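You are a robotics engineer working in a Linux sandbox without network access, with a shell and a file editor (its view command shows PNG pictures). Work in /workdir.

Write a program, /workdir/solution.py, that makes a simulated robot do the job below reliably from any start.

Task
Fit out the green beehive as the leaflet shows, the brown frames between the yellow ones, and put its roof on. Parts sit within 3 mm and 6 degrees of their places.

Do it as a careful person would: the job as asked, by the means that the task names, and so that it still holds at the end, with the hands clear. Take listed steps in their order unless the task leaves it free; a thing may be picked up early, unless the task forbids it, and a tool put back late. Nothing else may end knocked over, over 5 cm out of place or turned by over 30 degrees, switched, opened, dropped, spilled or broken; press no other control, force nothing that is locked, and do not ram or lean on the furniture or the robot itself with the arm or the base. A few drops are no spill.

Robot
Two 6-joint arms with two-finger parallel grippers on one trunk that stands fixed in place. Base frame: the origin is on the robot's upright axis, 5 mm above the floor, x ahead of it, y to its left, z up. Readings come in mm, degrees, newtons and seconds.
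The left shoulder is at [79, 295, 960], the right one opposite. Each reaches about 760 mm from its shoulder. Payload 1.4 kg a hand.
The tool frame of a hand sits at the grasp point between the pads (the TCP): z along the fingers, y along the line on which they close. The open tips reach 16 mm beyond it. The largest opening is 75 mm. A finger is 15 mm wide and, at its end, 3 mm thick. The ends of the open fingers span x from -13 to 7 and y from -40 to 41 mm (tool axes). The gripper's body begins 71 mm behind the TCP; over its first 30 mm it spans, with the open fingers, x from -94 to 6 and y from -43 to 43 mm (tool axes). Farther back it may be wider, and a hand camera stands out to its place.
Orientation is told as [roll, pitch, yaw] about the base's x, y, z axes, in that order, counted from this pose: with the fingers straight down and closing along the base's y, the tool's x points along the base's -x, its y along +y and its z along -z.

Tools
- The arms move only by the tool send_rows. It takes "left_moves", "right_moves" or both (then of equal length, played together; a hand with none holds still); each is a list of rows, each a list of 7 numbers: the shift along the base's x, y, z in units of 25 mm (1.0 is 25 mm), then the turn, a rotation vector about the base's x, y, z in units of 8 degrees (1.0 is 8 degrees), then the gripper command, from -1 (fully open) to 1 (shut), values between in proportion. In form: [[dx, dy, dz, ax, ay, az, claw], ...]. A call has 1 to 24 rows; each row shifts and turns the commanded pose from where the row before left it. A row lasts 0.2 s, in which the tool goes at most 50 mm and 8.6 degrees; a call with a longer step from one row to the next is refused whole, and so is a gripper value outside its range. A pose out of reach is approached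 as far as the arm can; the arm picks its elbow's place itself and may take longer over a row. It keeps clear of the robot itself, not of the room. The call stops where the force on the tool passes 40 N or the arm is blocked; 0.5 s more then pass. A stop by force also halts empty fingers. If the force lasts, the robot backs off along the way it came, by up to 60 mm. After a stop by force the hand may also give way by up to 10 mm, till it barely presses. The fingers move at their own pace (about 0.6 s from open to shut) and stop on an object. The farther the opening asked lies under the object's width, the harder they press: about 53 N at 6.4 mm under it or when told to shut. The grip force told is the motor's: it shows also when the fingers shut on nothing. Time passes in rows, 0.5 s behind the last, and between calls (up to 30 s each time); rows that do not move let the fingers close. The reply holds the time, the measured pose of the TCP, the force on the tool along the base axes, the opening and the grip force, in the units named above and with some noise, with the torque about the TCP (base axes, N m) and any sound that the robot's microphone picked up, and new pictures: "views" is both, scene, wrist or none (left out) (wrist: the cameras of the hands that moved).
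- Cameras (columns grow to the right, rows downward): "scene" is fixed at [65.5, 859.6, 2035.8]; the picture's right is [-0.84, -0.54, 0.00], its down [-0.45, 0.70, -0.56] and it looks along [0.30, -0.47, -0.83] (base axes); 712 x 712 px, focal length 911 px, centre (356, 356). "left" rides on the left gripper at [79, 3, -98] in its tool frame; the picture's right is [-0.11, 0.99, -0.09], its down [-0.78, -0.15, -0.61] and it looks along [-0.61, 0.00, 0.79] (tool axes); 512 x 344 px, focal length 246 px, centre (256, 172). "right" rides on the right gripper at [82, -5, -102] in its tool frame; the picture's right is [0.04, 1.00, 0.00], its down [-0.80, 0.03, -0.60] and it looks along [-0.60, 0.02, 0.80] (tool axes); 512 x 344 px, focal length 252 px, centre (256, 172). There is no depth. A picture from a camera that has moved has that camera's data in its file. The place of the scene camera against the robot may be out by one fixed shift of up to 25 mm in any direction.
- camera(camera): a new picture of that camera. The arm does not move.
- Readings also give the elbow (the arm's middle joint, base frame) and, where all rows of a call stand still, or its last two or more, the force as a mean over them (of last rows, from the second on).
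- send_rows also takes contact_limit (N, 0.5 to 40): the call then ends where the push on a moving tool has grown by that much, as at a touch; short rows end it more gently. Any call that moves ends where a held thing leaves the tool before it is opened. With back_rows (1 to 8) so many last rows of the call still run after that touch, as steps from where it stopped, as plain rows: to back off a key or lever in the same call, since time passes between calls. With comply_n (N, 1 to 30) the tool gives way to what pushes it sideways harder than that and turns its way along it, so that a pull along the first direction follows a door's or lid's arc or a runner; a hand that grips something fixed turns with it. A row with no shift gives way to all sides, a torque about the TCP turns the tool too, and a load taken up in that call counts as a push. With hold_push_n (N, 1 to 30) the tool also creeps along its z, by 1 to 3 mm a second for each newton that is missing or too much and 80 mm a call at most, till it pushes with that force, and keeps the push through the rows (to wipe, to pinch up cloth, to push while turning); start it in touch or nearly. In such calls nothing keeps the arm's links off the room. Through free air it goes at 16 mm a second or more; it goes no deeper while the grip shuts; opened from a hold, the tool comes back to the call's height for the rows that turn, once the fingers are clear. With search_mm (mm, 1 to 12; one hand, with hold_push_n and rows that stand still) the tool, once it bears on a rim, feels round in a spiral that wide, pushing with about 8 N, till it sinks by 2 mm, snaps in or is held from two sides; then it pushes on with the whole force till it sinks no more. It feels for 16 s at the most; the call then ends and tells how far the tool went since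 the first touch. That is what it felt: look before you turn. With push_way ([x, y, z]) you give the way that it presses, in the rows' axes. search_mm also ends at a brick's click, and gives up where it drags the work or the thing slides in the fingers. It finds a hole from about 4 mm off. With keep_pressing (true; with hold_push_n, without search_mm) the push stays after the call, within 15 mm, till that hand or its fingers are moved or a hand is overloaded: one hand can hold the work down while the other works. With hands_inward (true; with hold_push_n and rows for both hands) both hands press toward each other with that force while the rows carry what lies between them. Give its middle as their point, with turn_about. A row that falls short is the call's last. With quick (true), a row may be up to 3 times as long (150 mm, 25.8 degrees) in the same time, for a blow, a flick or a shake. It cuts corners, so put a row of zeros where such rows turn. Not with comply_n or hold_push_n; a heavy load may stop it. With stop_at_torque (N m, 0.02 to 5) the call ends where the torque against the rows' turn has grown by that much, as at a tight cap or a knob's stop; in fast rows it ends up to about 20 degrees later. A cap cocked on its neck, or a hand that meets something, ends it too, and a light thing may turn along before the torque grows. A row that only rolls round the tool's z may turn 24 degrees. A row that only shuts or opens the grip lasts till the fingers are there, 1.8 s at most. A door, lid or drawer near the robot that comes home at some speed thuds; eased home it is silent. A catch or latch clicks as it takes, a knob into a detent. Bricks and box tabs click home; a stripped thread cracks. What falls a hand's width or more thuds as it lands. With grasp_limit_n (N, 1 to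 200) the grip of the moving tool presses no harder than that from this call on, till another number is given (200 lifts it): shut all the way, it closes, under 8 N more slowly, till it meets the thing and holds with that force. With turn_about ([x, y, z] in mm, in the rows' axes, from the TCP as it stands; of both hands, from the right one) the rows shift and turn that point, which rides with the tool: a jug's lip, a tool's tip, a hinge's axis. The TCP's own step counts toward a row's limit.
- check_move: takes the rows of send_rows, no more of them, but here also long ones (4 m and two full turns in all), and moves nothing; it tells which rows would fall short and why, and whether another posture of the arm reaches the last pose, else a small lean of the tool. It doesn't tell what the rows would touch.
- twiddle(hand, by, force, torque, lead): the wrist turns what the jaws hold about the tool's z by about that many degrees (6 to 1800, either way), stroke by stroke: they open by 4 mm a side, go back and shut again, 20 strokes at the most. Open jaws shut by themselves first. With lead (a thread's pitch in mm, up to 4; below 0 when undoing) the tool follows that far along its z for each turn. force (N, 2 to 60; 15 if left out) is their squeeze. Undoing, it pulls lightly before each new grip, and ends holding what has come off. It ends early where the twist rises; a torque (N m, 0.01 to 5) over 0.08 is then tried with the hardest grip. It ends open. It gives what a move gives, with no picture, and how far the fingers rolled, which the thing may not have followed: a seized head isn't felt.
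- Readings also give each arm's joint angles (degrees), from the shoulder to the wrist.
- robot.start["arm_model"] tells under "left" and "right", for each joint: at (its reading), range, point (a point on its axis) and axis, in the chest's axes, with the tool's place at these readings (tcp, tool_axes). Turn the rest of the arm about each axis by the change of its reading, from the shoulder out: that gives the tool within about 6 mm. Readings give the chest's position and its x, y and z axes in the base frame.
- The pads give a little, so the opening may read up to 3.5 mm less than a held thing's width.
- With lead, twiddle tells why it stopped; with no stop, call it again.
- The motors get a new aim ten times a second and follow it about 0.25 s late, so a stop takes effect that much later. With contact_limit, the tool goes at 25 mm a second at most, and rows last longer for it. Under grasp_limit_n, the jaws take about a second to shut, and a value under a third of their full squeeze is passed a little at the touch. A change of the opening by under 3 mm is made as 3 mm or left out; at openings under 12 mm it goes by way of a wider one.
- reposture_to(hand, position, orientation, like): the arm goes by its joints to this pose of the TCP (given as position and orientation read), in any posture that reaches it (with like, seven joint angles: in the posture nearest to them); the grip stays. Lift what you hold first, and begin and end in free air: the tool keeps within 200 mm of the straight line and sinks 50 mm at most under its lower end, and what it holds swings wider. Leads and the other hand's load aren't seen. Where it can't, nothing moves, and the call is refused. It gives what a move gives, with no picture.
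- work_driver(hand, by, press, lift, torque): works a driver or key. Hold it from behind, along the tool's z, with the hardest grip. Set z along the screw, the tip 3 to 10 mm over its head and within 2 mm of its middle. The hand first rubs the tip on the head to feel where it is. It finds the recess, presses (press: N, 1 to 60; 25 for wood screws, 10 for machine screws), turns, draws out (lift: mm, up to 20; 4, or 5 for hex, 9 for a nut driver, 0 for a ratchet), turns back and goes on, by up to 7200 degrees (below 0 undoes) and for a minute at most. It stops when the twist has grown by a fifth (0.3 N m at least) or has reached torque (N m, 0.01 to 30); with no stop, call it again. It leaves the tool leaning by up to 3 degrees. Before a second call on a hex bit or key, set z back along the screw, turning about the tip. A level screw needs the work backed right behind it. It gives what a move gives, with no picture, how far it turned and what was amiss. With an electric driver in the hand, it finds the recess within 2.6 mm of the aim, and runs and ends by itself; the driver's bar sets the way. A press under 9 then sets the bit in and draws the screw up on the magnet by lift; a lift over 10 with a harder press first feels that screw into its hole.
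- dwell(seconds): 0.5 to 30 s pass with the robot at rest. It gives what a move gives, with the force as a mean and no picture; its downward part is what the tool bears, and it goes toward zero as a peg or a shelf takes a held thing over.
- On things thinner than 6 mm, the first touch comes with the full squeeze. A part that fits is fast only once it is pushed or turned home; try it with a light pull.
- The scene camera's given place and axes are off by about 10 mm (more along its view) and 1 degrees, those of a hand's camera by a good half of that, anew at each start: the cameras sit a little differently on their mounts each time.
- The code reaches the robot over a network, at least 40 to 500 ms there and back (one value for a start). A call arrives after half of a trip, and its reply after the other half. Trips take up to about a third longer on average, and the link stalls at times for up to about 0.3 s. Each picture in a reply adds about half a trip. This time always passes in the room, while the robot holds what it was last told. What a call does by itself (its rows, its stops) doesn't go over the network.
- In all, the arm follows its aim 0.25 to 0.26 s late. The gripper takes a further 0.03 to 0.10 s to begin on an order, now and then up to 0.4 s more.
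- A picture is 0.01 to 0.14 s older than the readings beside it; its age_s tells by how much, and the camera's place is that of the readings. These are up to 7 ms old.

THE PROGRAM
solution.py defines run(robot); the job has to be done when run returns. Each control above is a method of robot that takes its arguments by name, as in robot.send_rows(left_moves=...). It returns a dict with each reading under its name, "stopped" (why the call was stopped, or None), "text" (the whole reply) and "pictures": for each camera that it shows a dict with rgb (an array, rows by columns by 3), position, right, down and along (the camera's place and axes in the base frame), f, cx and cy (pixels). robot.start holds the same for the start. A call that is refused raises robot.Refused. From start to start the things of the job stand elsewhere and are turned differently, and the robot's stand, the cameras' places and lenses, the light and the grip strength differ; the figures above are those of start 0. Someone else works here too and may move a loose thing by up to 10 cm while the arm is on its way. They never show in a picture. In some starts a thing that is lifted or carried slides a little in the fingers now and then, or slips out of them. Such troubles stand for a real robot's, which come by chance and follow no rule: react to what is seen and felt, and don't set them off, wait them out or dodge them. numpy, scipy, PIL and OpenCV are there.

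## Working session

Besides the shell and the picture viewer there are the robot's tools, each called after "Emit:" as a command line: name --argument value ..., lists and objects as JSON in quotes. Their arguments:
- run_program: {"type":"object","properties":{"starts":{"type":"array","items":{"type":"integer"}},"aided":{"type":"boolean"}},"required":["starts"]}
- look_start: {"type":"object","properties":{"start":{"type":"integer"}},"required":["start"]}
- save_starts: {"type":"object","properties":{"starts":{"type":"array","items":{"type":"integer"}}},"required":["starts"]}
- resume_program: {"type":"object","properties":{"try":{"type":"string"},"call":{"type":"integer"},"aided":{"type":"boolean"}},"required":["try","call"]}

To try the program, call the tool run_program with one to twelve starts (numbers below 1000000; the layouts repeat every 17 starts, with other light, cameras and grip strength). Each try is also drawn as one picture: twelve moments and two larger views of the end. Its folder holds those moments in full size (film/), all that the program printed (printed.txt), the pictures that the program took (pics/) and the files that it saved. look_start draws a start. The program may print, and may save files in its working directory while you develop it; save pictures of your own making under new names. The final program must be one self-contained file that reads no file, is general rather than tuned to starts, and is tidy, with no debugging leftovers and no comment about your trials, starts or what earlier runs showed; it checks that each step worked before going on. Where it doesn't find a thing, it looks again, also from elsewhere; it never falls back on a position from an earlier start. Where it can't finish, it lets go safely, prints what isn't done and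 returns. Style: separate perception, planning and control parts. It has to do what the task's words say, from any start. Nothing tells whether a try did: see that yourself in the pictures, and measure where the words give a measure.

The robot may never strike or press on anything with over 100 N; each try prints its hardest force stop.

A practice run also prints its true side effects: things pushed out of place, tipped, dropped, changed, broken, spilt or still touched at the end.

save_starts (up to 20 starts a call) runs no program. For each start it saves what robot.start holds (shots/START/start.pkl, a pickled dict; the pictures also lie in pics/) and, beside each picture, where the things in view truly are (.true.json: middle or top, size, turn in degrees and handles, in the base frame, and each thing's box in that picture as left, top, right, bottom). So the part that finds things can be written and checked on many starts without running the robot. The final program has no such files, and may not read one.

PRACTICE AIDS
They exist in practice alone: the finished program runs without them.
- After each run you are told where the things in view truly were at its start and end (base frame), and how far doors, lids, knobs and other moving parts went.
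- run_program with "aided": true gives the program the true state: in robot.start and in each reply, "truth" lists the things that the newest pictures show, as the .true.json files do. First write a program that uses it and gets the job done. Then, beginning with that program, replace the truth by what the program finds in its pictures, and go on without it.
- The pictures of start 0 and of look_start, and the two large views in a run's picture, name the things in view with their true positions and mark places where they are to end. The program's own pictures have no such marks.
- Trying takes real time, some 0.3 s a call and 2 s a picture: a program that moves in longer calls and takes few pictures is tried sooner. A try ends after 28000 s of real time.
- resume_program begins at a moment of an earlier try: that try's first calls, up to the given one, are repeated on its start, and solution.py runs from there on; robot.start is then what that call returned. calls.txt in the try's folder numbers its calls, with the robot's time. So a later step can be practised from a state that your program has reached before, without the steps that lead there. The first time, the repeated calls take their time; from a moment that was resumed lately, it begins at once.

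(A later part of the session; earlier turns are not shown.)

```bash
cd /workdir && cat src/h_job.py dev/exp.py
```

```text
# ======================================================================================================
# The job
# ======================================================================================================

# Postures of the left arm; those of the right arm are their mirror images.
REST = np.array([45, 0, 100, 78, 0, 0]) * DEG
SURVEY = np.array([(38, 10, 90, 78, 0, 10), (8, 10, 90, 78, 0, -6), (-24, 10, 90, 84, 0, 0), (-42, 26, 66, 80, 6, 0),
                   (-14, 38, 52, 70, -8, -8), (-12, 38, 50, 80, -10, 70), (14, 38, 52, 70, 8, 8),
                   (24, 38, 50, 80, 12, -70), (-14, 38, 50, 80, 12, -60)]) * DEG


def mirrored(joints, arm):
    side = SIDES[arm.hand]
    return joints * (side, 1, 1, 1, side, side)


def trace(*args):
    pass


class Job:
    """Goes through the leaflet's steps."""

    ATTEMPTS = 6

    def __init__(self, robot):
        self.world = world = World()
        self.hands = {arm: Hand(robot, world, arm) for arm in world.arms.values()}
        self.eyes, self.planner = Eyes(robot, world), Planner(world)
        self.seated = {}

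    def run(self):
        self.survey()
        for seat in SEATS:
            if not self.accomplish(seat):
                print('Not done:', ', '.join(seat.part for seat in SEATS if seat not in self.seated))
                break
        for arm in self.hands:
            with suppress(Setback):
                self.park(arm)

    def accomplish(self, seat):
        for _ in range(self.ATTEMPTS):
            try:
                self.take_stock(seat)
                self.fit(seat)
                return True
            except Setback as setback:
                print(f'Setback: {setback}.')
                trace('SETBACK', setback)
        return False

    # ---- looking

    def survey(self):
        shots = []
        for arm, hand in self.hands.items():
            for index, joints in enumerate(mirrored(SURVEY, arm)):
                if index == 4:
                    arm.camera_mount = find_camera_mount(shots[-4:], arm.camera_mount)
                    hand.set_gap(4)
                hand.swing([joints])
                shots.append(self.eyes.shoot(arm.hand))
            hand.swing([mirrored(REST, arm)])
        inventory = Inventory(self.eyes.tracker)
        inventory.complete([self.eyes.develop(shot) for shot in shots + [self.eyes.shoot('scene')]])
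        self.world.note_table()
        trace('survey', inventory.missing())

    def candidates(self, seat):
        parts = [part for part in self.world.named(seat.part) if part not in self.seated.values()]
        return [part for part in parts if part.parent in self.hands] or parts

    def take_stock(self, seat):
        """Finds out what has become of the things that a step needs."""
        for arm, hand in self.hands.items():
            part = self.world.held_by(arm)
            if part and hand.gap < 1.2:
                hand.servo.bear(0)
                part.put(placed(-carry(part.pose, part.skin)[:, 2].min() * Z) @ part.pose, np.zeros(6))
                part.misses += 1
        for part in [self.world[seat.host]] + self.candidates(seat):
            for thing in reversed(part.stack):
                if thing.misses:
                    self.seek(thing)

    def seek(self, thing):
        """Looks from several sides for a thing that is not where it was."""
        world, pictures = self.world, [self.eyes.picture('scene')]
        for arm in sorted(self.hands, key=lambda arm: length(thing.middle - arm.foot.pose[:3, 3])):
            self.park(world.other(arm))
            for joints in self.planner.viewpoints(arm, thing.middle):
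                self.travel(arm, joints)
                pictures.append(self.eyes.picture(arm.hand))
            if self.eyes.find_again(thing, pictures):
                return
        raise Setback(f'the {thing.name} is lost')

    def confirm(self, arm, *things):
        """Looks with the arm's camera and makes sure that the things are about where they were."""
        places = {each: each.middle for thing in things for each in thing.stack}
        self.eyes.look(arm, list(places))
        for thing in things:
            if thing.misses or length(thing.middle - places[thing]) > 20:
                raise Setback(f'the {thing.name} is not where it was')

    # ---- moving

    def way(self, arm, joints):
        load = self.world.held_by(arm)
        room = Room(self.world, arm, arm.posture.gap, load and (load, load.local_pose), in_transit=True)
        for margin in (24, 15, 8) * bool(np.isfinite(joints).all()):
            corners = find_path(room, arm.posture.joints, joints, self.planner.random, margin)
            if corners:
                return corners
        raise Setback(f'no free way for the {arm.hand} arm')

    def travel(self, arm, joints):
        self.hands[arm].swing(self.way(arm, joints)[1:])

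    def approach(self, arm, tool):
        """Travels to a tool pose, with a stop short of it to see whether the table is still as it was."""
        goal = arm.joints_for(tool)
        self.eyes.check_table()
        corners = short_of_end(self.way(arm, goal), 110)
        if len(corners) > 1:
            places = {thing: thing.middle for thing in self.world.known() if thing.parent is None}
            self.hands[arm].swing(corners[1:])
            self.eyes.look(arm)
            self.eyes.check_table()
            for thing, place in places.items():
                if length(thing.middle - place) > 20:
                    raise Setback(f'the {thing.name} has been moved')
        self.travel(arm, goal)

    def park(self, arm):
        if length(arm.posture.joints - mirrored(REST, arm)) > 5 * DEG:
            self.travel(arm, mirrored(REST, arm))

    # ---- handling

    def fit(self, seat):
        parts = self.candidates(seat)
        for _ in range(5):
            move = self.planner.next_move(parts, seat)
            trace('move', move)
            if move is None:
                break
            part, arm = move.part, move.grip.arm
            parts = [part]
            self.park(self.world.other(arm))
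            if part.parent is not arm:
                self.pick(part, move.grip)
            if move.seat:
                return self.insert(part, move)
            if move.taker:
                self.hand_over(part, move)
            else:
                self.set_down(part, move)
        raise Setback(f'no way to bring the {seat.part} to its place')

    def take_hold(self, part, grip, rising):
        arm, hand = grip.arm, self.hands[grip.arm]
        gap = self.planner.opening(grip, part)
        pads = PAD_MIDDLE + grid((-8, 8), (-grip.width / 2, grip.width / 2), [0])
        hand.set_gap(gap)
        self.approach(arm, backed_off(part.pose @ grip.tool, 45 if rising else 70, rising))
        self.confirm(arm, part)
        for distance, slack in ((22, (3, 0.2 * (gap - grip.width), 5)), (0, (1.3, 0.8, 1.5))):
            hand.glide(backed_off(part.pose @ grip.tool, distance, rising))
            self.confirm(arm, part)
            tool = backed_off(part.pose @ grip.tool, distance, rising)
            hand.settle(tool, pads, tool[:3, :3].T / np.c_[slack].T)
        trace('before grasp', part, grip)
        hand.set_gap(0)
        if abs(hand.gap - grip.width + 1) > 4 or hand.gap < 1.2:
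            hand.set_gap(gap)
            hand.glide(backed_off(arm.pose, 45, rising))
            raise Setback(f'the {part.name} is not between the fingers')
        # The pads bring the part to their middle and turn it parallel to themselves.
        slid = twist_of(inverse(arm.pose) @ part.pose @ grip.tool) * (1, 0, 1, 0, 1, 0)
        part.put(arm.pose @ moved(slid) @ inverse(grip.tool), (1, 0.5, 1, 1, 1.5, 1), arm, arm.pose)
        hand.servo.bear(HANDLING[part.name].weight, carry(part.local_pose, part.shape.core[None])[0])

    def let_go(self, arm, part, host, rising=1):
        hand = self.hands[arm]
        gap = self.planner.opening(Grip(arm, inverse(part.pose) @ arm.pose, hand.gap), part)
        hand.servo.bear(0)
        hand.relax()
        hand.set_gap(gap)
        if part.parent is arm:
            part.put(part.pose, (1, 1, 1.5, 1, 1, 1), host, placed(part.middle))
        hand.glide(backed_off(arm.pose, 45 if rising else 70, rising))

    def pick(self, part, grip):
        arm, hand, lift, hosts = grip.arm, self.hands[grip.arm], self.planner.lift(part), part.stack[1:]
        self.take_hold(part, grip, 1)
        hand.glide(placed(lift) @ arm.pose, sway_of(part, Z) if 'slide' in part.name else None)
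        for thing in hosts + [part]:
            thing.stir(1.5)
        self.confirm(arm, part)
        trace('lifted', part, grip)

    def bring(self, part, pose, *hosts):
        self.approach(part.parent, pose @ inverse(part.local_pose))
        part.stir(1)
        self.confirm(part.parent, part, *hosts)

    def insert(self, part, move):
        arm, seat, host = part.parent, move.seat, self.world[move.seat.host]

        def watch():
            part.stir(0.3)
            for thing in host.stack:
                thing.stir(0.2 if thing.parent else 0.6)
            self.confirm(arm, part, host.stack[-1])

        self.bring(part, placed(seat.exit(self.world)) @ move.pose, host.stack[-1])
        insertion = Insertion(self.hands[arm], part, seat, watch)
        try:
            insertion.run()
        except Setback:
            insertion.withdraw()
            raise
        self.let_go(arm, part, host)
        host.stack[-1].stir(0.6)
        self.eyes.look(arm, part.stack)
        trace('seated', part, seat, self.world)
        if not seat.holds(part, self.world):
            raise Setback(f'the {part.name} does not sit right')
        self.seated[seat] = part

    def set_down(self, part, move):
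        arm = part.parent
        self.bring(part, placed(Planner.SET_DOWN) @ move.pose)
        self.hands[arm].glide(placed(-2.5 * Z) @ move.pose @ inverse(part.local_pose))
        self.let_go(arm, part, None)
        self.confirm(arm, part)

    def hand_over(self, part, move):
        giver = part.parent
        self.bring(part, move.pose)
        self.take_hold(part, move.taker, 0)
        self.let_go(giver, part, None, 0)
        part.stir(1.5)
        self.confirm(move.taker.arm, part)


def run(robot):
    Job(robot).run()
import os
_S = int(os.getcwd().rsplit('start', 1)[1])
_PLAN = {3: range(3), 9: range(3), 11: range(3), 13: range(3), 4: range(3), 2: range(3, 10), 14: range(3, 10), 15: range(5, 8), 0: range(3, 9),
         1: range(10, 14), 7: range(10, 14), 12: range(10, 14)}
SIM_LIMIT = 900
def _exp_run(self):
    self.survey()
    for k in _PLAN.get(_S % 17, range(14)):
        if not self.accomplish(SEATS[k]) and any(self.world.held_by(a) for a in self.hands): return
    for arm in self.hands:
        with suppress(Setback): self.park(arm)
Job.run = _exp_run; Job.ATTEMPTS = 3
```

```bash
cd /workdir && sed -n 1,420p src/d_vision.py
```

```text
# ======================================================================================================
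# Perception: pictures and the edges in them
# ======================================================================================================

# A surface is a material on a face that is turned up (even index) or is not (odd index).
SURFACE_MEAN = np.array([look[side] for look in MATERIALS.values() for side in (0, 1)], np.float32)
SURFACE_SPREAD = np.repeat(np.array([look[2] for look in MATERIALS.values()], np.float32), 2, 0)
TABLE_SURFACE, ROBOT_SURFACE = 0, 2 * MATERIAL_INDEX['robot']
LOOK_AXES = np.array([[1 / 3, 1, 0], [1 / 3, -1, 1], [1 / 3, 0, -1]], np.float32)


def look_of(colours):
    return np.log(np.clip(colours, 0, 1) + np.float32(0.08)) @ LOOK_AXES


class Picture:
    """A picture from a camera that sits at `mount` on `carrier`, an arm or a fixed frame."""

    def __init__(self, shot, carrier, mount, postures=None):
        self.colours = np.sqrt(cv2.GaussianBlur(np.asarray(shot['rgb'], np.float32) ** 2, (0, 0), 0.6)) / 255
        self.focal, self.centre = shot['f'], np.array([shot['cx'], shot['cy']]) - 0.5
        self.size = np.array(self.colours.shape[1::-1])
        self.carrier, self.mount, self.postures = carrier, mount, postures
        self.hidden = np.zeros(self.colours.shape[:2], np.uint8)
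        self.surface_mean = SURFACE_MEAN.copy()

    @property
    def pose(self):
        return self.carrier.pose @ self.mount

    def pixels(self, points):
        """Where points that are given in the camera's frame show."""
        return points[..., :2] / np.maximum(points[..., 2:], 1) * self.focal + self.centre

    def rays(self, pixels):
        return unit(np.c_[(pixels - self.centre) / self.focal, np.ones(len(pixels))])

    def shows(self, points):
        pixels = self.pixels(points)
        inside = (points[:, 2] > 30) & (pixels > 4).all(1) & (pixels < self.size - 5).all(1)
        columns, rows = pixels[inside].astype(int).T
        inside[inside] = self.hidden[rows, columns] == 0
        return inside

    def sees(self, points, camera, scene):
        """Which points of the world nothing hides from the camera."""
        visible = self.shows(carry(inverse(camera), points))
        ways = points[visible] - camera[:3, 3]
        visible[visible] = cast_rays(camera[:3, 3], unit(ways), scene)[0] > length(ways) - 3
        return visible

    def looks_at(self, points, camera):
        columns, rows = np.round(self.pixels(carry(inverse(camera), points))).astype(int).T
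        return look_of(self.colours[rows, columns])

    def sample(self, pixels, manner=cv2.INTER_LINEAR):
        return cv2.remap(self.colours, pixels.astype(np.float32), None, manner, borderMode=cv2.BORDER_REPLICATE)

    def likeness(self, looks, surface):
        apart = (((looks - self.surface_mean[surface]) / SURFACE_SPREAD[surface]) ** 2).sum(-1)
        # Whatever lies beyond the table counts as table, so any colour is a little like it.
        return 1 / np.square(np.square(1 + apart / 8)) + np.float32(0.06) * (surface == TABLE_SURFACE)

    def rather(self, looks, surface, rival):
        """From 0 to 1: how much the looks are those of `surface` and not of `rival`."""
        own = self.likeness(looks, surface)
        return own / (own + 0.3 * self.likeness(looks, rival) + 0.04)

    def hide_block(self, corners, rim):
        corners = corners[corners[:, 2] > 10]
        if len(corners) > 2:
            hull = cv2.convexHull(np.round(self.pixels(corners)).astype(np.int32))
            cv2.fillConvexPoly(self.hidden, hull, 1)
            cv2.polylines(self.hidden, [hull], True, 1, 2 * rim)

    def hide_robot(self, world):
        view = inverse(self.pose)
        for arm in world.arms.values():
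            own = arm is self.carrier
            for block in gripper_blocks(arm.posture.gap):
                self.hide_block(carry(view @ arm.pose, block), 3 if own else 5)
            middles, radii = arm.balls(arm.posture.joints, arm.posture.gap)
            for middle, radius in zip(carry(view, middles), radii):
                if middle[2] > 1.2 * radius and radius > (35 if own else 8):
                    self.hide_block(middle + 1.1 * radius * unit(grid(*[(-1, 0, 1)] * 3)), 1)
        self.hide_block(carry(view @ world.base.pose, grid(*np.linspace(*TRUNK, 9).T)), 1)

    def learn_table_colour(self):
        points = carry(inverse(self.pose), grid(range(280, 760, 12), range(-450, 500, 12), [0]))
        points = points[self.shows(points)]
        if len(points) > 150:
            looks = look_of(self.sample(self.pixels(points)[None]))[0]
            usual = self.likeness(looks, TABLE_SURFACE) - 0.059
            for _ in range(6):
                weights = (self.likeness(looks, TABLE_SURFACE) - 0.059) ** 2 * usual ** 0.2 * np.exp(looks[:, 0])
                self.surface_mean[TABLE_SURFACE, 1:] = weights @ looks[:, 1:] / weights.sum()


def cast_rays(eye, rays, scene):
    """How far each ray goes among the (thing, pose) pairs of `scene`, and the surface that it meets."""
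    depths = np.where(rays[:, 2] < 0, (eye[2] + 2) / np.maximum(-rays[:, 2], 1e-3), 1e6)
    normals, materials = np.tile(Z, (len(rays), 1)), np.zeros(len(rays), int)
    for thing, pose in scene:
        rotation, scale = pose[:3, :3], thing.scale
        to_middle, radius = pose[:3, 3] + rotation @ thing.shape.middle * scale - eye, thing.shape.radius * scale
        along = rays @ to_middle
        near = np.flatnonzero((to_middle @ to_middle - along ** 2 < radius ** 2)
                              & (along > -radius) & (along - radius < depths))
        if len(near):
            depth, material, normal = thing.shape.cast((eye - pose[:3, 3]) @ rotation / scale,
                                                       rays[near] @ rotation)
            first = depth * scale < depths[near]
            near = near[first]
            depths[near], materials[near], normals[near] = depth[first] * scale, material[first], \
                normal[first] @ rotation.T
    return depths, 2 * materials + (normals[:, 2] < 0.6), normals


class Outline:
    """The edge points that a thing at `pose` would show, about `spacing` pixels apart.

    Each has its place on the thing, its pixel, the direction across the edge, the surfaces `width`
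    pixels to either side, and a weight that is small where another edge runs close by.
    """

    def __init__(self, picture, camera, thing, pose, scene, width=2.2, spacing=4.0):
        self.picture, self.thing = picture, thing
        view, eye = inverse(camera) @ pose, camera[:3, 3]
        points, ways = thing.shape.edges(inverse(view)[:3, 3] / thing.scale)
        seen = carry(view, points * thing.scale)
        pixels = picture.pixels(seen)
        along = picture.pixels(seen + ways @ view[:3, :3].T) - pixels
        thinned = (np.arange(len(points)) * 0.618) % 1 < length(along) * Shape.SPACING / spacing
        keep = np.flatnonzero(thinned & picture.shows(seen))
        keep = keep[cast_rays(eye, unit(seen[keep]) @ camera[:3, :3].T, scene)[0] > length(seen[keep]) - 0.6]
        across = unit(along[keep]) @ [[0, 1], [-1, 0]]
        probes = np.vstack([pixels[keep] + across * step for step in (-width, -0.4, 0.4, width)])
        depths, surfaces, normals = cast_rays(eye, picture.rays(probes) @ camera[:3, :3].T, scene)
        depths, surfaces, normals = depths.reshape(4, -1), surfaces.reshape(4, -1), normals.reshape(4, -1, 3)
        new_material = np.diff(surfaces // 2, axis=0) != 0
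        new_face = new_material | (length(np.diff(normals, axis=0)) > 0.5)
        weights = np.where(~new_face[0] & ~new_face[2], 1, 0.25 * (new_material[1] & (new_material.sum(0) == 1)))
        real = (new_face[1] | (np.abs(depths[1] - depths[2]) > 25)) & (weights > 0)
        self.points, self.pixels, self.across = points[keep][real], pixels[keep][real], across[real]
        self.sides, self.weights = surfaces[[0, 3]][:, real], weights[real] * np.where(new_material[1], 1, 0.5)[real]


def side_evidence(picture, sides, before, after):
    """From 0 to 1: whether these colours are those expected before and after an edge."""
    return (picture.rather(look_of(before), sides[0], sides[1]) + 0.04) \
        * (picture.rather(look_of(after), sides[1], sides[0]) + 0.04)


def rough_scores(outline, pixels, width):
    """For many placings (rows of `pixels`) of an outline: the summed evidence of edges within `width`."""
    before, after = (outline.picture.sample(pixels + side * width * outline.across) for side in BOTH_WAYS)
    contrast = (length(before - after) / (0.25 + np.maximum(before, after).max(-1))) ** 2
    return (side_evidence(outline.picture, outline.sides, before, after) * contrast / (contrast + 0.01)) \
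        @ outline.weights


class Matches:
    """The few best edges that the picture has across each point of an outline, up to `reach` pixels off."""

    def __init__(self, outline, reach):
        self.outline = outline
        step = 0.5 if reach < 8 else 1.0
        rim = round(2.5 / step)
        offsets = np.arange(-int(reach / step) - rim, int(reach / step) + rim + 1) * step
        line = outline.pixels[:, None] + outline.across[:, None] * offsets[:, None]
        along = outline.across[:, None, ::-1] * (1, -1)
        colours = sum(outline.picture.sample(line + along * aside, cv2.INTER_CUBIC) for aside in (-1.2, 0, 1.2)) / 3
        # A lens blurs the light, which is about the square of the colour, so an edge lies where that is steepest.
        slope, light_slope = (length(np.gradient(values, step, axis=1)) for values in (colours, colours ** 2))
        before, here, after = (light_slope[:, rim + i:len(offsets) - rim + i] for i in (-1, 0, 1))
        contrast = (slope / (0.25 + colours.max(2)))[:, rim:-rim] ** 2
        evidence = side_evidence(outline.picture, outline.sides[..., None], colours[:, :-2 * rim],
                                 colours[:, 2 * rim:])
        evidence *= contrast / (contrast + 0.002) * (here >= before) * (here > after)
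        peaks = offsets[rim:-rim] + step * np.clip((before - after) / np.minimum(before + after - 2 * here, -1e-9),
                                                   -1, 1) / 2
        best = np.argsort(-evidence, 1)[:, :4]
        self.offsets, self.evidence = np.take_along_axis(peaks, best, 1), np.take_along_axis(evidence, best, 1)

    def pull(self, pixels, blur):
        """For the points now at `pixels`: how far off the edges lie, and how much each counts."""
        misses = self.offsets - ((pixels - self.outline.pixels) * self.outline.across).sum(1)[:, None]
        odds = self.evidence * np.exp(-0.5 * (misses / blur) ** 2)
        total = odds.sum(1)
        return (odds * misses).sum(1) / (total + 1e-12), total / (total + 0.1) * self.outline.weights

    def slopes(self, seen):
        """How far across its edge each point moves in the picture for a mm in the camera's frame."""
        across = self.outline.across
        return np.c_[across, -(across * seen[:, :2]).sum(1) / seen[:, 2]] * self.outline.picture.focal / seen[:, 2:]


def find_camera_mount(shots, told):
    """Where a hand's camera sits in the tool frame, from pictures of its open fingers."""
    picture = Picture({**shots[0], 'rgb': np.mean([shot['rgb'] for shot in shots], 0)}, None, told)
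    z, back, front, thickness = FINGER[:-1].T
    rim = np.vstack([np.c_[front, FULL_GAP / 2 + thickness, z][::-1], np.c_[back, 0 * z + FULL_GAP / 2, z][:5]])
    half = np.vstack([np.linspace(a, b, 9)[1:-1] for a, b in zip(rim, rim[1:])])
    ways = np.repeat(unit(np.diff(rim, axis=0)), 7, 0)
    points, ways = np.vstack([half, half * (1, -1, 1)]), np.vstack([ways, ways * (-1, 1, -1)])

    def outline_from(mount):
        pixels, ahead = (picture.pixels(carry(inverse(mount), spots)) for spots in (points, points + ways))
        return SimpleNamespace(picture=picture, pixels=pixels, across=unit(ahead - pixels) @ [[0, 1], [-1, 0]],
                               sides=np.tile([[ROBOT_SURFACE], [TABLE_SURFACE]], len(points)),
                               weights=np.ones(len(points)))

    mounts = placed(grid(np.arange(-22, 23, 2), np.arange(-14, 15, 2), np.arange(-22, 23, 2))) @ told
    mount = mounts[rough_scores(outline_from(told), picture.pixels(carry(inverse(mounts), points)), 4).argmax()]
    stiffness = np.diag([6.0 ** -2] * 3 + [(0.3 * DEG) ** -2] * 3)
    for reach in (7, 3):
        matches = Matches(outline_from(mount), reach)
        for blur in np.geomspace(0.5 * reach, 0.8, 6):
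            seen = carry(inverse(mount), points)
            misses, weights = matches.pull(picture.pixels(seen), blur)
            slopes = -np.c_[matches.slopes(seen), np.cross(seen, matches.slopes(seen))]
            weighted = slopes.T * weights * 0.3 / blur ** 2
            mount = mount @ moved(np.linalg.solve(weighted @ slopes + stiffness,
                                                  weighted @ misses - stiffness @ twist_of(inverse(told) @ mount)))
    return mount


# ======================================================================================================
# Perception: following the things, and finding them
# ======================================================================================================

@dataclass
class Support:
    """How many edge points of a thing were expected in a picture, and how many were found."""
    expected: float = 0.0
    found: float = 0.0

    def __add__(self, other):
        return Support(self.expected + other.expected, self.found + other.found)

    @property
    def share(self):
        return self.found / (self.expected + 2)

    @property
    def merit(self):
        return self.found - 0.6 * self.expected

    def under(self, share):
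        return self.expected > 20 and self.share < share


def total(supports):
    return sum(supports, Support())


class Tracker:
    """Corrects the belief by the edges that a picture shows."""

    def __init__(self, world):
        self.world, self.belief = world, world.belief
        self.random = np.random.default_rng(0)

    def outlines(self, picture, things, **manner):
        camera, poses = picture.pose, {thing: thing.pose for thing in self.world.known()}
        outlines = [Outline(picture, camera, thing, poses[thing], poses.items(), **manner) for thing in things]
        return [outline for outline in outlines if outline.weights.sum() > 4]

    def absorb(self, picture, things=None):
        """Returns each thing's Support. A picture that fits badly as a whole leaves the belief as it was."""
        with self.world.at(picture.postures):
            outlines = self.outlines(picture, things or self.world.known())
            links = {outline.thing: self._link(picture, outline.thing) for outline in outlines}
            doubts = {outline.thing: self._doubt(outline, links[outline.thing]) for outline in outlines}
            before, supports, things = self.belief.mean.copy(), {}, list(links)
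            if not things:
                return supports
            if max(doubts.values()) > 4:
                self._align_roughly(picture, {thing: links[thing] for thing in things if doubts[thing] > 3},
                                    max(doubts.values()))
            for reach in (7, 3):
                matches = [Matches(outline, reach) for outline in self.outlines(picture, things)]
                for blur in np.geomspace(0.45 * reach, 0.8, 5):
                    gain = self._step(picture, matches, links, blur, before, supports)
                things = [thing for thing in things if supports.get(thing, Support()).share > 0.25]
            if total(supports.values()).share > 0.3:
                self.belief.cov = (gain + gain.T) / 2
            else:
                self.belief.mean = before
            return supports

    def _link(self, picture, thing):
        """How the thing's pose against the camera, about its middle, and its size go with the unknowns."""
        motion = adjoint(inverse(thing.middle_pose)) @ (thing.jacobian() - picture.carrier.jacobian())
        return np.vstack([motion, self.belief.columns(thing.scale_slot, [[1]])])

    def _doubt(self, outline, link):
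        """By about how many pixels the outline may be off."""
        thing, picture = outline.thing, outline.picture
        variances = np.diag(link @ self.belief.cov @ link.T)
        spread = np.sqrt(variances[:3].sum() + variances[3:].sum() * thing.shape.radius ** 2 / 2)
        return spread * picture.focal / max(length(thing.middle - picture.pose[:3, 3]), thing.shape.radius)

    def _align_roughly(self, picture, links, doubt):
        """Moves the mean to the best of many draws from the belief, drawn ever closer round the best."""
        values, vectors = np.linalg.eigh(self.belief.cov)
        root, view = vectors * np.sqrt(np.maximum(values, 0)), inverse(picture.pose)
        spread, best = 1.2, np.zeros((1, len(root)))
        outlines = self.outlines(picture, list(links), width=4, spacing=9)
        while spread * doubt > 1.5:
            draws = np.vstack([best, np.resize(best, (400, len(root)))
                               + spread * self.random.normal(size=(400, len(root))) @ root.T])
            scores = np.zeros(len(draws))
            for outline in outlines:
                thing, changes = outline.thing, draws @ links[outline.thing].T
                points = outline.points * (thing.scale + changes[:, 6:, None]) - thing.shape.middle * thing.scale
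                pixels = picture.pixels(carry(view @ thing.middle_pose @ moved(changes[:, :6]), points))
                scores += rough_scores(outline, pixels, np.clip(0.4 * spread * doubt, 2.5, 8))
            spread, best = 0.6 * spread, draws[np.argsort(-scores)[:8]]
        self.belief.mean = self.belief.mean + best[0]

    def _step(self, picture, all_matches, links, blur, before, supports):
        """One Gauss-Newton step of the Kalman update; returns the covariance that would follow."""
        belief, view = self.belief, inverse(picture.pose)
        information, push = np.zeros_like(belief.cov), np.zeros_like(before)
        for matches in all_matches:
            outline, thing = matches.outline, matches.outline.thing
            to_camera, arms = view @ thing.middle_pose, (outline.points - thing.shape.middle) * thing.scale
            seen = carry(to_camera, arms)
            misses, weights = matches.pull(picture.pixels(seen), blur)
            supports[thing] = Support(outline.weights.sum(), weights.sum())
            slopes = matches.slopes(seen) @ to_camera[:3, :3]
            slopes = np.c_[slopes, np.cross(arms, slopes), (slopes * outline.points).sum(1)]
            weighted = slopes.T * weights / blur ** 2
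            # The edge points of one thing err together by this much, however many they are.
            common = (0.15 + 0.2 * length(to_camera[:3, 3]) / picture.focal) \
                / np.r_[1, 1, 1, [thing.shape.radius] * 3, thing.shape.radius / 2]
            weighted = links[thing].T @ np.linalg.solve(np.eye(7) + weighted @ slopes * common ** 2, weighted)
            information += weighted @ slopes @ links[thing]
            push += weighted @ misses
        gain = np.linalg.solve(np.eye(len(before)) + belief.cov @ information, belief.cov)
        belief.mean = before + gain @ (push + information @ (belief.mean - before))
        return gain


WORK_AREA = np.array([[200.0, -620], [860, 680]])
UPRIGHT = np.eye(4)[None]


def around(point, reach):
    return point[:2] + np.array([[-reach], [reach]])


class Finder:
    """Looks in some pictures for a thing, with all that rests in it, where the belief does not have it."""

    CELL = 5.0

    def __init__(self, tracker, thing, pictures):
        self.world, self.tracker, self.thing = tracker.world, tracker, thing
        self.step = 2 + thing.shape.radius / 18
        start = self.world.save()
        thing.put(np.eye(4), np.zeros(6))
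        self.group = {member: member.pose for member in self.world.family(thing)}
        self.world.restore(start)
        self.scene = [(other, other.pose) for other in self.world.known() if other not in self.group]
        self.cameras = {}
        for picture in pictures:
            with self.world.at(picture.postures):
                self.cameras[picture] = picture.pose
        self.world.restore(start)

    def find(self, area=WORK_AREA, rests=UPRIGHT, beacon=None, spots=None):
        """Puts the thing where the pictures show it and returns True, or changes nothing.

        `rests` are the ways in which it may lie on the table. It is sought at `spots`, or else where the
        colour of `beacon` shows, which is the thing itself or the one in its middle.
        """
        fits = []
        for guess, views in self._guesses(area, rests, beacon or self.thing, spots):
            about = placed(carry(guess, self.thing.shape.core[None] * self.thing.scale)[0])
            fits += [self._fit(pose, views) for pose in (guess, about @ turned(2, np.pi) @ inverse(about) @ guess)]
            if max(support.share for support, _ in fits) > 0.72:
                break
        return self._take_best(fits)

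    def find_shifted(self):
        """Like `find`, for a thing that somebody has pushed along the table."""
        rest, spacing = self.thing.pose, 10 * self.step
        shifts = np.arange(-round(110 / spacing), round(110 / spacing) + 1) * spacing
        guesses = [self._best_pose(self.thing.middle + shift, rest, [0]) for shift in grid(shifts, shifts, [0])]
        return self._take_best([self._fit(pose, views) for score, pose, views in
                                sorted(guesses, key=lambda guess: -guess[0])[:2] if score > 0.1])

    def _take_best(self, fits):
        fits = [fit for fit in fits if fit[0].share > 0.58 and fit[0].found > 15]
        if fits:
            self.world.restore(max(fits, key=lambda fit: fit[0].merit)[1])
            for member in self.group:
                member.misses = 0
        return bool(fits)

    def _fit(self, guess, views):
        """The support that a guess finds, and the belief that would follow from it."""
        world, thing, start = self.world, self.thing, self.world.save()
        for _ in range(2):
            world.restore(start)
            thing.put(guess, np.array([1, 1, 0, 0, 0, 0]) * (2 + thing.shape.radius / 20) + (0, 0, 0, 0, 0, 6))
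            support = total(total(self.tracker.absorb(picture, list(self.group)).values()) for picture in views)
            guess, fitted = thing.pose, world.save()
            if not 0.45 < support.share < 0.72:
                break
        if self._fill(guess, views) < 0.3 or self._cuts_into_others(guess):
            support = Support()
        world.restore(start)
        return support, fitted

    def _fill(self, pose, views):
```

```bash
cd /workdir && sed -n 420,668p src/d_vision.py
```

```text
    def _fill(self, pose, views):
        """From 0 to 1: how well the colours within the outline are those of the thing."""
        thing, votes = self.thing, [0]
        points = carry(pose, grid(*np.linspace(*thing.shape.bounds, 9)[1:-1].T) * thing.scale)
        for picture in views:
            camera = self.cameras[picture]
            seen = points[picture.shows(carry(inverse(camera), points))]
            rays = unit(seen - camera[:3, 3])
            far, behind, _ = cast_rays(camera[:3, 3], rays, self.scene)
            near, surfaces, _ = cast_rays(camera[:3, 3], rays, [(member, pose @ place)
                                                                for member, place in self.group.items()])
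            votes += list(picture.rather(picture.looks_at(seen, camera), surfaces, behind)[near < far - 1])
        return np.mean(votes)

    def _cuts_into_others(self, pose):
        return any(overlap(self.thing, pose, other, place) > 3 for other, place in self.scene)

    def _guesses(self, area, rests, beacon, spots):
        """Likely poses, the better ones sooner, each with the pictures that show it well."""
        ranked = [spots or self._spots(beacon, rest @ self.group[beacon], area) for rest in rests]
        for first in range(0, 12, 3):
            guesses = [self._best_pose(spot, rest) for rest, spots in zip(rests, ranked)
                       for spot in spots[first:first + 3]]
            for score, pose, views in sorted(guesses, key=lambda guess: -guess[0])[:3]:
                if score > 0.1:
                    yield pose, views

    def _spots(self, thing, pose, area):
        """Places where the colour of the thing's first solid shows at that solid's height."""
        shape, surface = thing.shape, 2 * thing.shape.material[0]
        corners = carry(pose, grid(*zip(shape.low[0], shape.high[0])) * thing.scale)
        xs, ys = (np.arange(low, high, self.CELL) for low, high in area.T)
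        points = grid(xs, ys, [corners[:, 2].max()])
        votes, counts = np.zeros(len(points)), np.full(len(points), 0.5)
        for picture, camera in self.cameras.items():
            index = np.flatnonzero(picture.shows(carry(inverse(camera), points)))
            ways = points[index] - camera[:3, 3]
            depths, behind, _ = cast_rays(camera[:3, 3], unit(ways), self.scene)
            looks, open_to_view = picture.looks_at(points[index], camera), depths > length(ways) - 3
            own = np.maximum(picture.likeness(looks, surface), 0.5 * picture.likeness(looks, surface + 1))
            votes[index] += open_to_view * own / (own + 2 * picture.likeness(looks, behind) + 0.1)
            counts[index] += open_to_view
        size = np.sqrt(np.ptp(corners[:, :2], axis=0).prod())
        inner, outer = (np.divide(*(cv2.GaussianBlur(sums.reshape(len(xs), -1), (0, 0), blur / self.CELL).ravel()
                                    for sums in (votes, counts))) for blur in (size / 3, size))
        heat, spots = inner - outer, []
        while len(spots) < 12 and heat.max() > 0.02:
            spots.append(points[heat.argmax()])
            heat[length(points - spots[-1]) < 0.5 * size + 15] = 0
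        return spots

    def _best_views(self, spot):
        """Four pictures that show the spot large, and from different sides."""
        pictures, cameras = list(self.cameras), np.array(list(self.cameras.values()))
        round_it = spot + grid((-1, 0, 1), (-1, 0, 1), [0]) * self.thing.shape.radius / 2
        ways = cameras[:, :3, 3] - spot
        worth = np.array([picture.sees(round_it, camera, self.scene).mean() ** 2 * picture.focal
                          for picture, camera in self.cameras.items()]) / length(ways) * (0.5 + unit(ways)[:, 2])
        views = []
        while len(views) < 4 and worth.max() > 0:
            views.append(pictures[worth.argmax()])
            worth *= np.minimum(length(unit(ways) - unit(ways)[worth.argmax()]) / 0.7, 1)
        return views

    def _best_pose(self, spot, rest, headings=np.arange(0, 360, 15) * DEG):
        """Tries the headings and a grid of shifts round the spot."""
        shape, views, step = self.thing.shape, self._best_views(spot), self.step
        shifts = grid(range(-5, 6), range(-5, 6), [0]) * step
        rest = placed(carry(rest, shape.core[None] * self.thing.scale)[0] * (-1, -1, 0)) @ rest
        symmetric = (shape.kind == POST).all() and abs(rest[2, 2]) > 0.9
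        best = 0, None, views
        for heading in headings[:1 if symmetric else None]:
            pose = placed(spot * (1, 1, 0)) @ turned(2, heading) @ rest
            members = [(member, pose @ place) for member, place in self.group.items()]
            found, expected = np.zeros(len(shifts)), 6
            for picture in views[:3]:
                camera = self.cameras[picture]
                width = np.clip(0.8 * step * picture.focal / length(spot - camera[:3, 3]), 2.5, 7)
                for member, place in members:
                    outline = Outline(picture, camera, member, place, members + self.scene, width, 2 * width)
                    if len(outline.points):
                        seen = carry(inverse(camera), carry(place, outline.points * member.scale) + shifts[:, None])
                        found += rough_scores(outline, picture.pixels(seen), width)
                        expected += outline.weights.sum()
            if found.max() / expected > best[0]:
                best = found.max() / expected, placed(shifts[found.argmax()]) @ pose, views
        return best


class Inventory:
    """Finds the whole kit as it is laid out before the job."""

    ORDER = ('hive', 'crown board', 'feeder', 'rack', 'roof', 'landing board', 'feed bung', 'cell plug',
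             'entrance slide', 'vent slide', 'holder', 'float')
    HANGING = (0.6, 1.5, 0.5, 0.2, 0.4, 0.6)

    def __init__(self, tracker):
        self.world, self.tracker = tracker.world, tracker
        self.first_doubt = self.world.belief.cov.copy()

    def missing(self):
        return [name for name in self.ORDER if not self.world[name].known]

    def complete(self, pictures):
        searches = {'rack': self._find_rack, 'entrance slide': self._find_slide, 'vent slide': self._find_slide,
                    'holder': self._find_holder}
        for name in self.missing():
            found = searches.get(name, Finder.find)(Finder(self.tracker, self.world[name], pictures))
            if found and name in ('hive', 'rack'):
                self._refit(pictures)
        self._refit(pictures)

    def _refit(self, pictures):
        """Searching reads the same pictures many times, so the belief is built anew from one reading."""
        self.world.belief.cov = self.first_doubt.copy()
        for thing in self.world.known():
            if thing.parent is self.world['rack']:
                thing.put(thing.parent.pose @ thing.anchor, self.HANGING, thing.parent, thing.middle_pose)
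            else:
                thing.loosen((2, 2, 0.7, 1, 1, 2) if 'slide' in thing.name else (5, 5, 0, 0, 0, 2))
        for picture in pictures:
            self.tracker.absorb(picture)

    def _find_rack(self, finder):
        rack, frames, excluder = finder.thing, self.world.named('any frame'), self.world['excluder']
        rack.put(np.eye(4), np.zeros(6))
        for part, place in zip(frames + [excluder], [(-76, 0, 20), (-38, 0, 20), (38, 0, 20), (76, 0, 20), (0, 0, 9)]):
            part.put(placed(np.multiply(place, part.scale)), self.HANGING, rack)
        rack.anchor = None
        if not Finder(self.tracker, rack, finder.cameras).find(beacon=excluder):
            return False
        frames.sort(key=lambda frame: self._yellowness(frame, finder.cameras))
        for frame, name in zip(frames, ['brood frame'] * 2 + ['honey frame'] * 2):
            frame.name = name
        return True

    def _yellowness(self, frame, cameras):
        points = carry(frame.pose, grid((-3, 3), range(-50, 51, 10), [106]) * frame.scale)
        scene, votes = [(thing, thing.pose) for thing in self.world.known()], [0]
        yellow, brown = 2 * MATERIAL_INDEX['yellow'], 2 * MATERIAL_INDEX['brown']
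        for picture, camera in cameras.items():
            looks = picture.looks_at(points[picture.sees(points, camera, scene)], camera)
            votes += list(picture.rather(looks, yellow, brown) - picture.rather(looks, brown, yellow))
        return np.mean(votes)

    def _slides(self):
        return [thing for thing in self.world.known() if 'slide' in thing.name]

    def _find_slide(self, finder):
        """The slides stand near each other on the holder's base, in its slot or beside it."""
        raised = placed([6 * Z])
        return any(finder.find(around(slide.middle, 90), raised) for slide in self._slides()) \
            or finder.find(rests=raised)

    def _find_holder(self, finder):
        slides = self._slides()
        if not slides or not finder.find(spots=[np.mean([slide.middle for slide in slides], 0) * (1, 1, 0.3)]):
            return False
        for slide in slides:
            slide.put(slide.pose, (1, 1, 0.7, 1, 1, 2), finder.thing)
        return True


class Eyes:
    """Takes pictures and keeps the belief up to date with them."""

    def __init__(self, robot, world):
        self.robot, self.world, self.tracker = robot, world, Tracker(world)
        told = world.base.pose @ read_camera(robot.start['pictures']['scene'])
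        world.scene_camera.put(told, (14, 14, 18, 0.8, 0.8, 0.8), world.base)
        self.unseen = set()

    def shoot(self, camera):
        postures = {hand: arm.posture for hand, arm in self.world.arms.items()}
        return {**self.robot.camera(camera=camera)['pictures'][camera], 'camera': camera, 'postures': postures}

    def develop(self, shot):
        arm = self.world.arms.get(shot['camera'])
        carrier, mount = (arm, arm.camera_mount) if arm else (self.world.scene_camera, np.eye(4))
        picture = Picture(shot, carrier, mount, shot['postures'])
        with self.world.at(picture.postures):
            picture.hide_robot(self.world)
            picture.learn_table_colour()
        return picture

    def picture(self, camera):
        return self.develop(self.shoot(camera))

    def look(self, arm, needed=()):
        """Takes in a picture from the arm's camera. The needed things are sought harder than the others."""
        picture = self.picture(arm.hand)
        supports = self._follow(picture, self.world.known(), needed)
        strays = []
        for thing, support in supports.items():
            if support.under(0.42):
                thing.misses += 1
            elif support.share > 0.55:
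                thing.misses = 0
            if thing.parent is None and thing.misses < 4 and support.under(0.55 if thing in needed else 0.35):
                strays.append(thing)
        if strays:
            self._find_shifted(strays, [picture, self.picture('scene')])
        return supports

    def look_from_afar(self, needed):
        self._follow(self.picture('scene'), needed, ())

    def check_table(self):
        """Lets the scene camera tell what has been moved. It is too far off to refine the rest."""
        picture, start = self.picture('scene'), self.world.save()
        supports = self.tracker.absorb(picture)
        self.world.restore(start)
        unseen = {thing for thing, support in supports.items() if thing.parent is None and support.under(0.35)}
        self._find_shifted(unseen - self.unseen, [picture])
        self.unseen = unseen

    def find_again(self, thing, pictures):
        """Whether the pictures show the thing, be it in its old place or not."""
        start = self.world.save()
        support = total(self._follow(picture, self.world.known(), thing.stack).get(thing, Support())
                        for picture in pictures[1:])
        if support.share > 0.55:
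            thing.misses = 0
            return True
        self.world.restore(start)
        finder = Finder(self.tracker, thing, pictures)
        return finder.find_shifted() or finder.find(around(thing.middle, 200))

    def _follow(self, picture, things, needed):
        world, start = self.world, self.world.save()
        supports, best = self.tracker.absorb(picture, things), world.save()
        for amount in (3, 10):
            doubtful = [thing for thing in needed if supports.get(thing, Support()).under(0.62)]
            if doubtful:
                world.restore(start)
                for thing in doubtful:
                    thing.stir(amount)
                trial = self.tracker.absorb(picture, things)
                before, after = (total(each.get(thing, Support()) for thing in doubtful) for each in (supports, trial))
                if after.share > max(before.share + 0.07, 0.5) and after.found > before.found:
                    supports, best = trial, world.save()
        world.restore(best)
        return supports

    def _find_shifted(self, things, pictures):
        for thing in things:
            was = thing.middle
            found = Finder(self.tracker, thing, pictures).find_shifted()
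            trace('shifted?', thing.name, len(pictures), found, (thing.middle - was).round())
```

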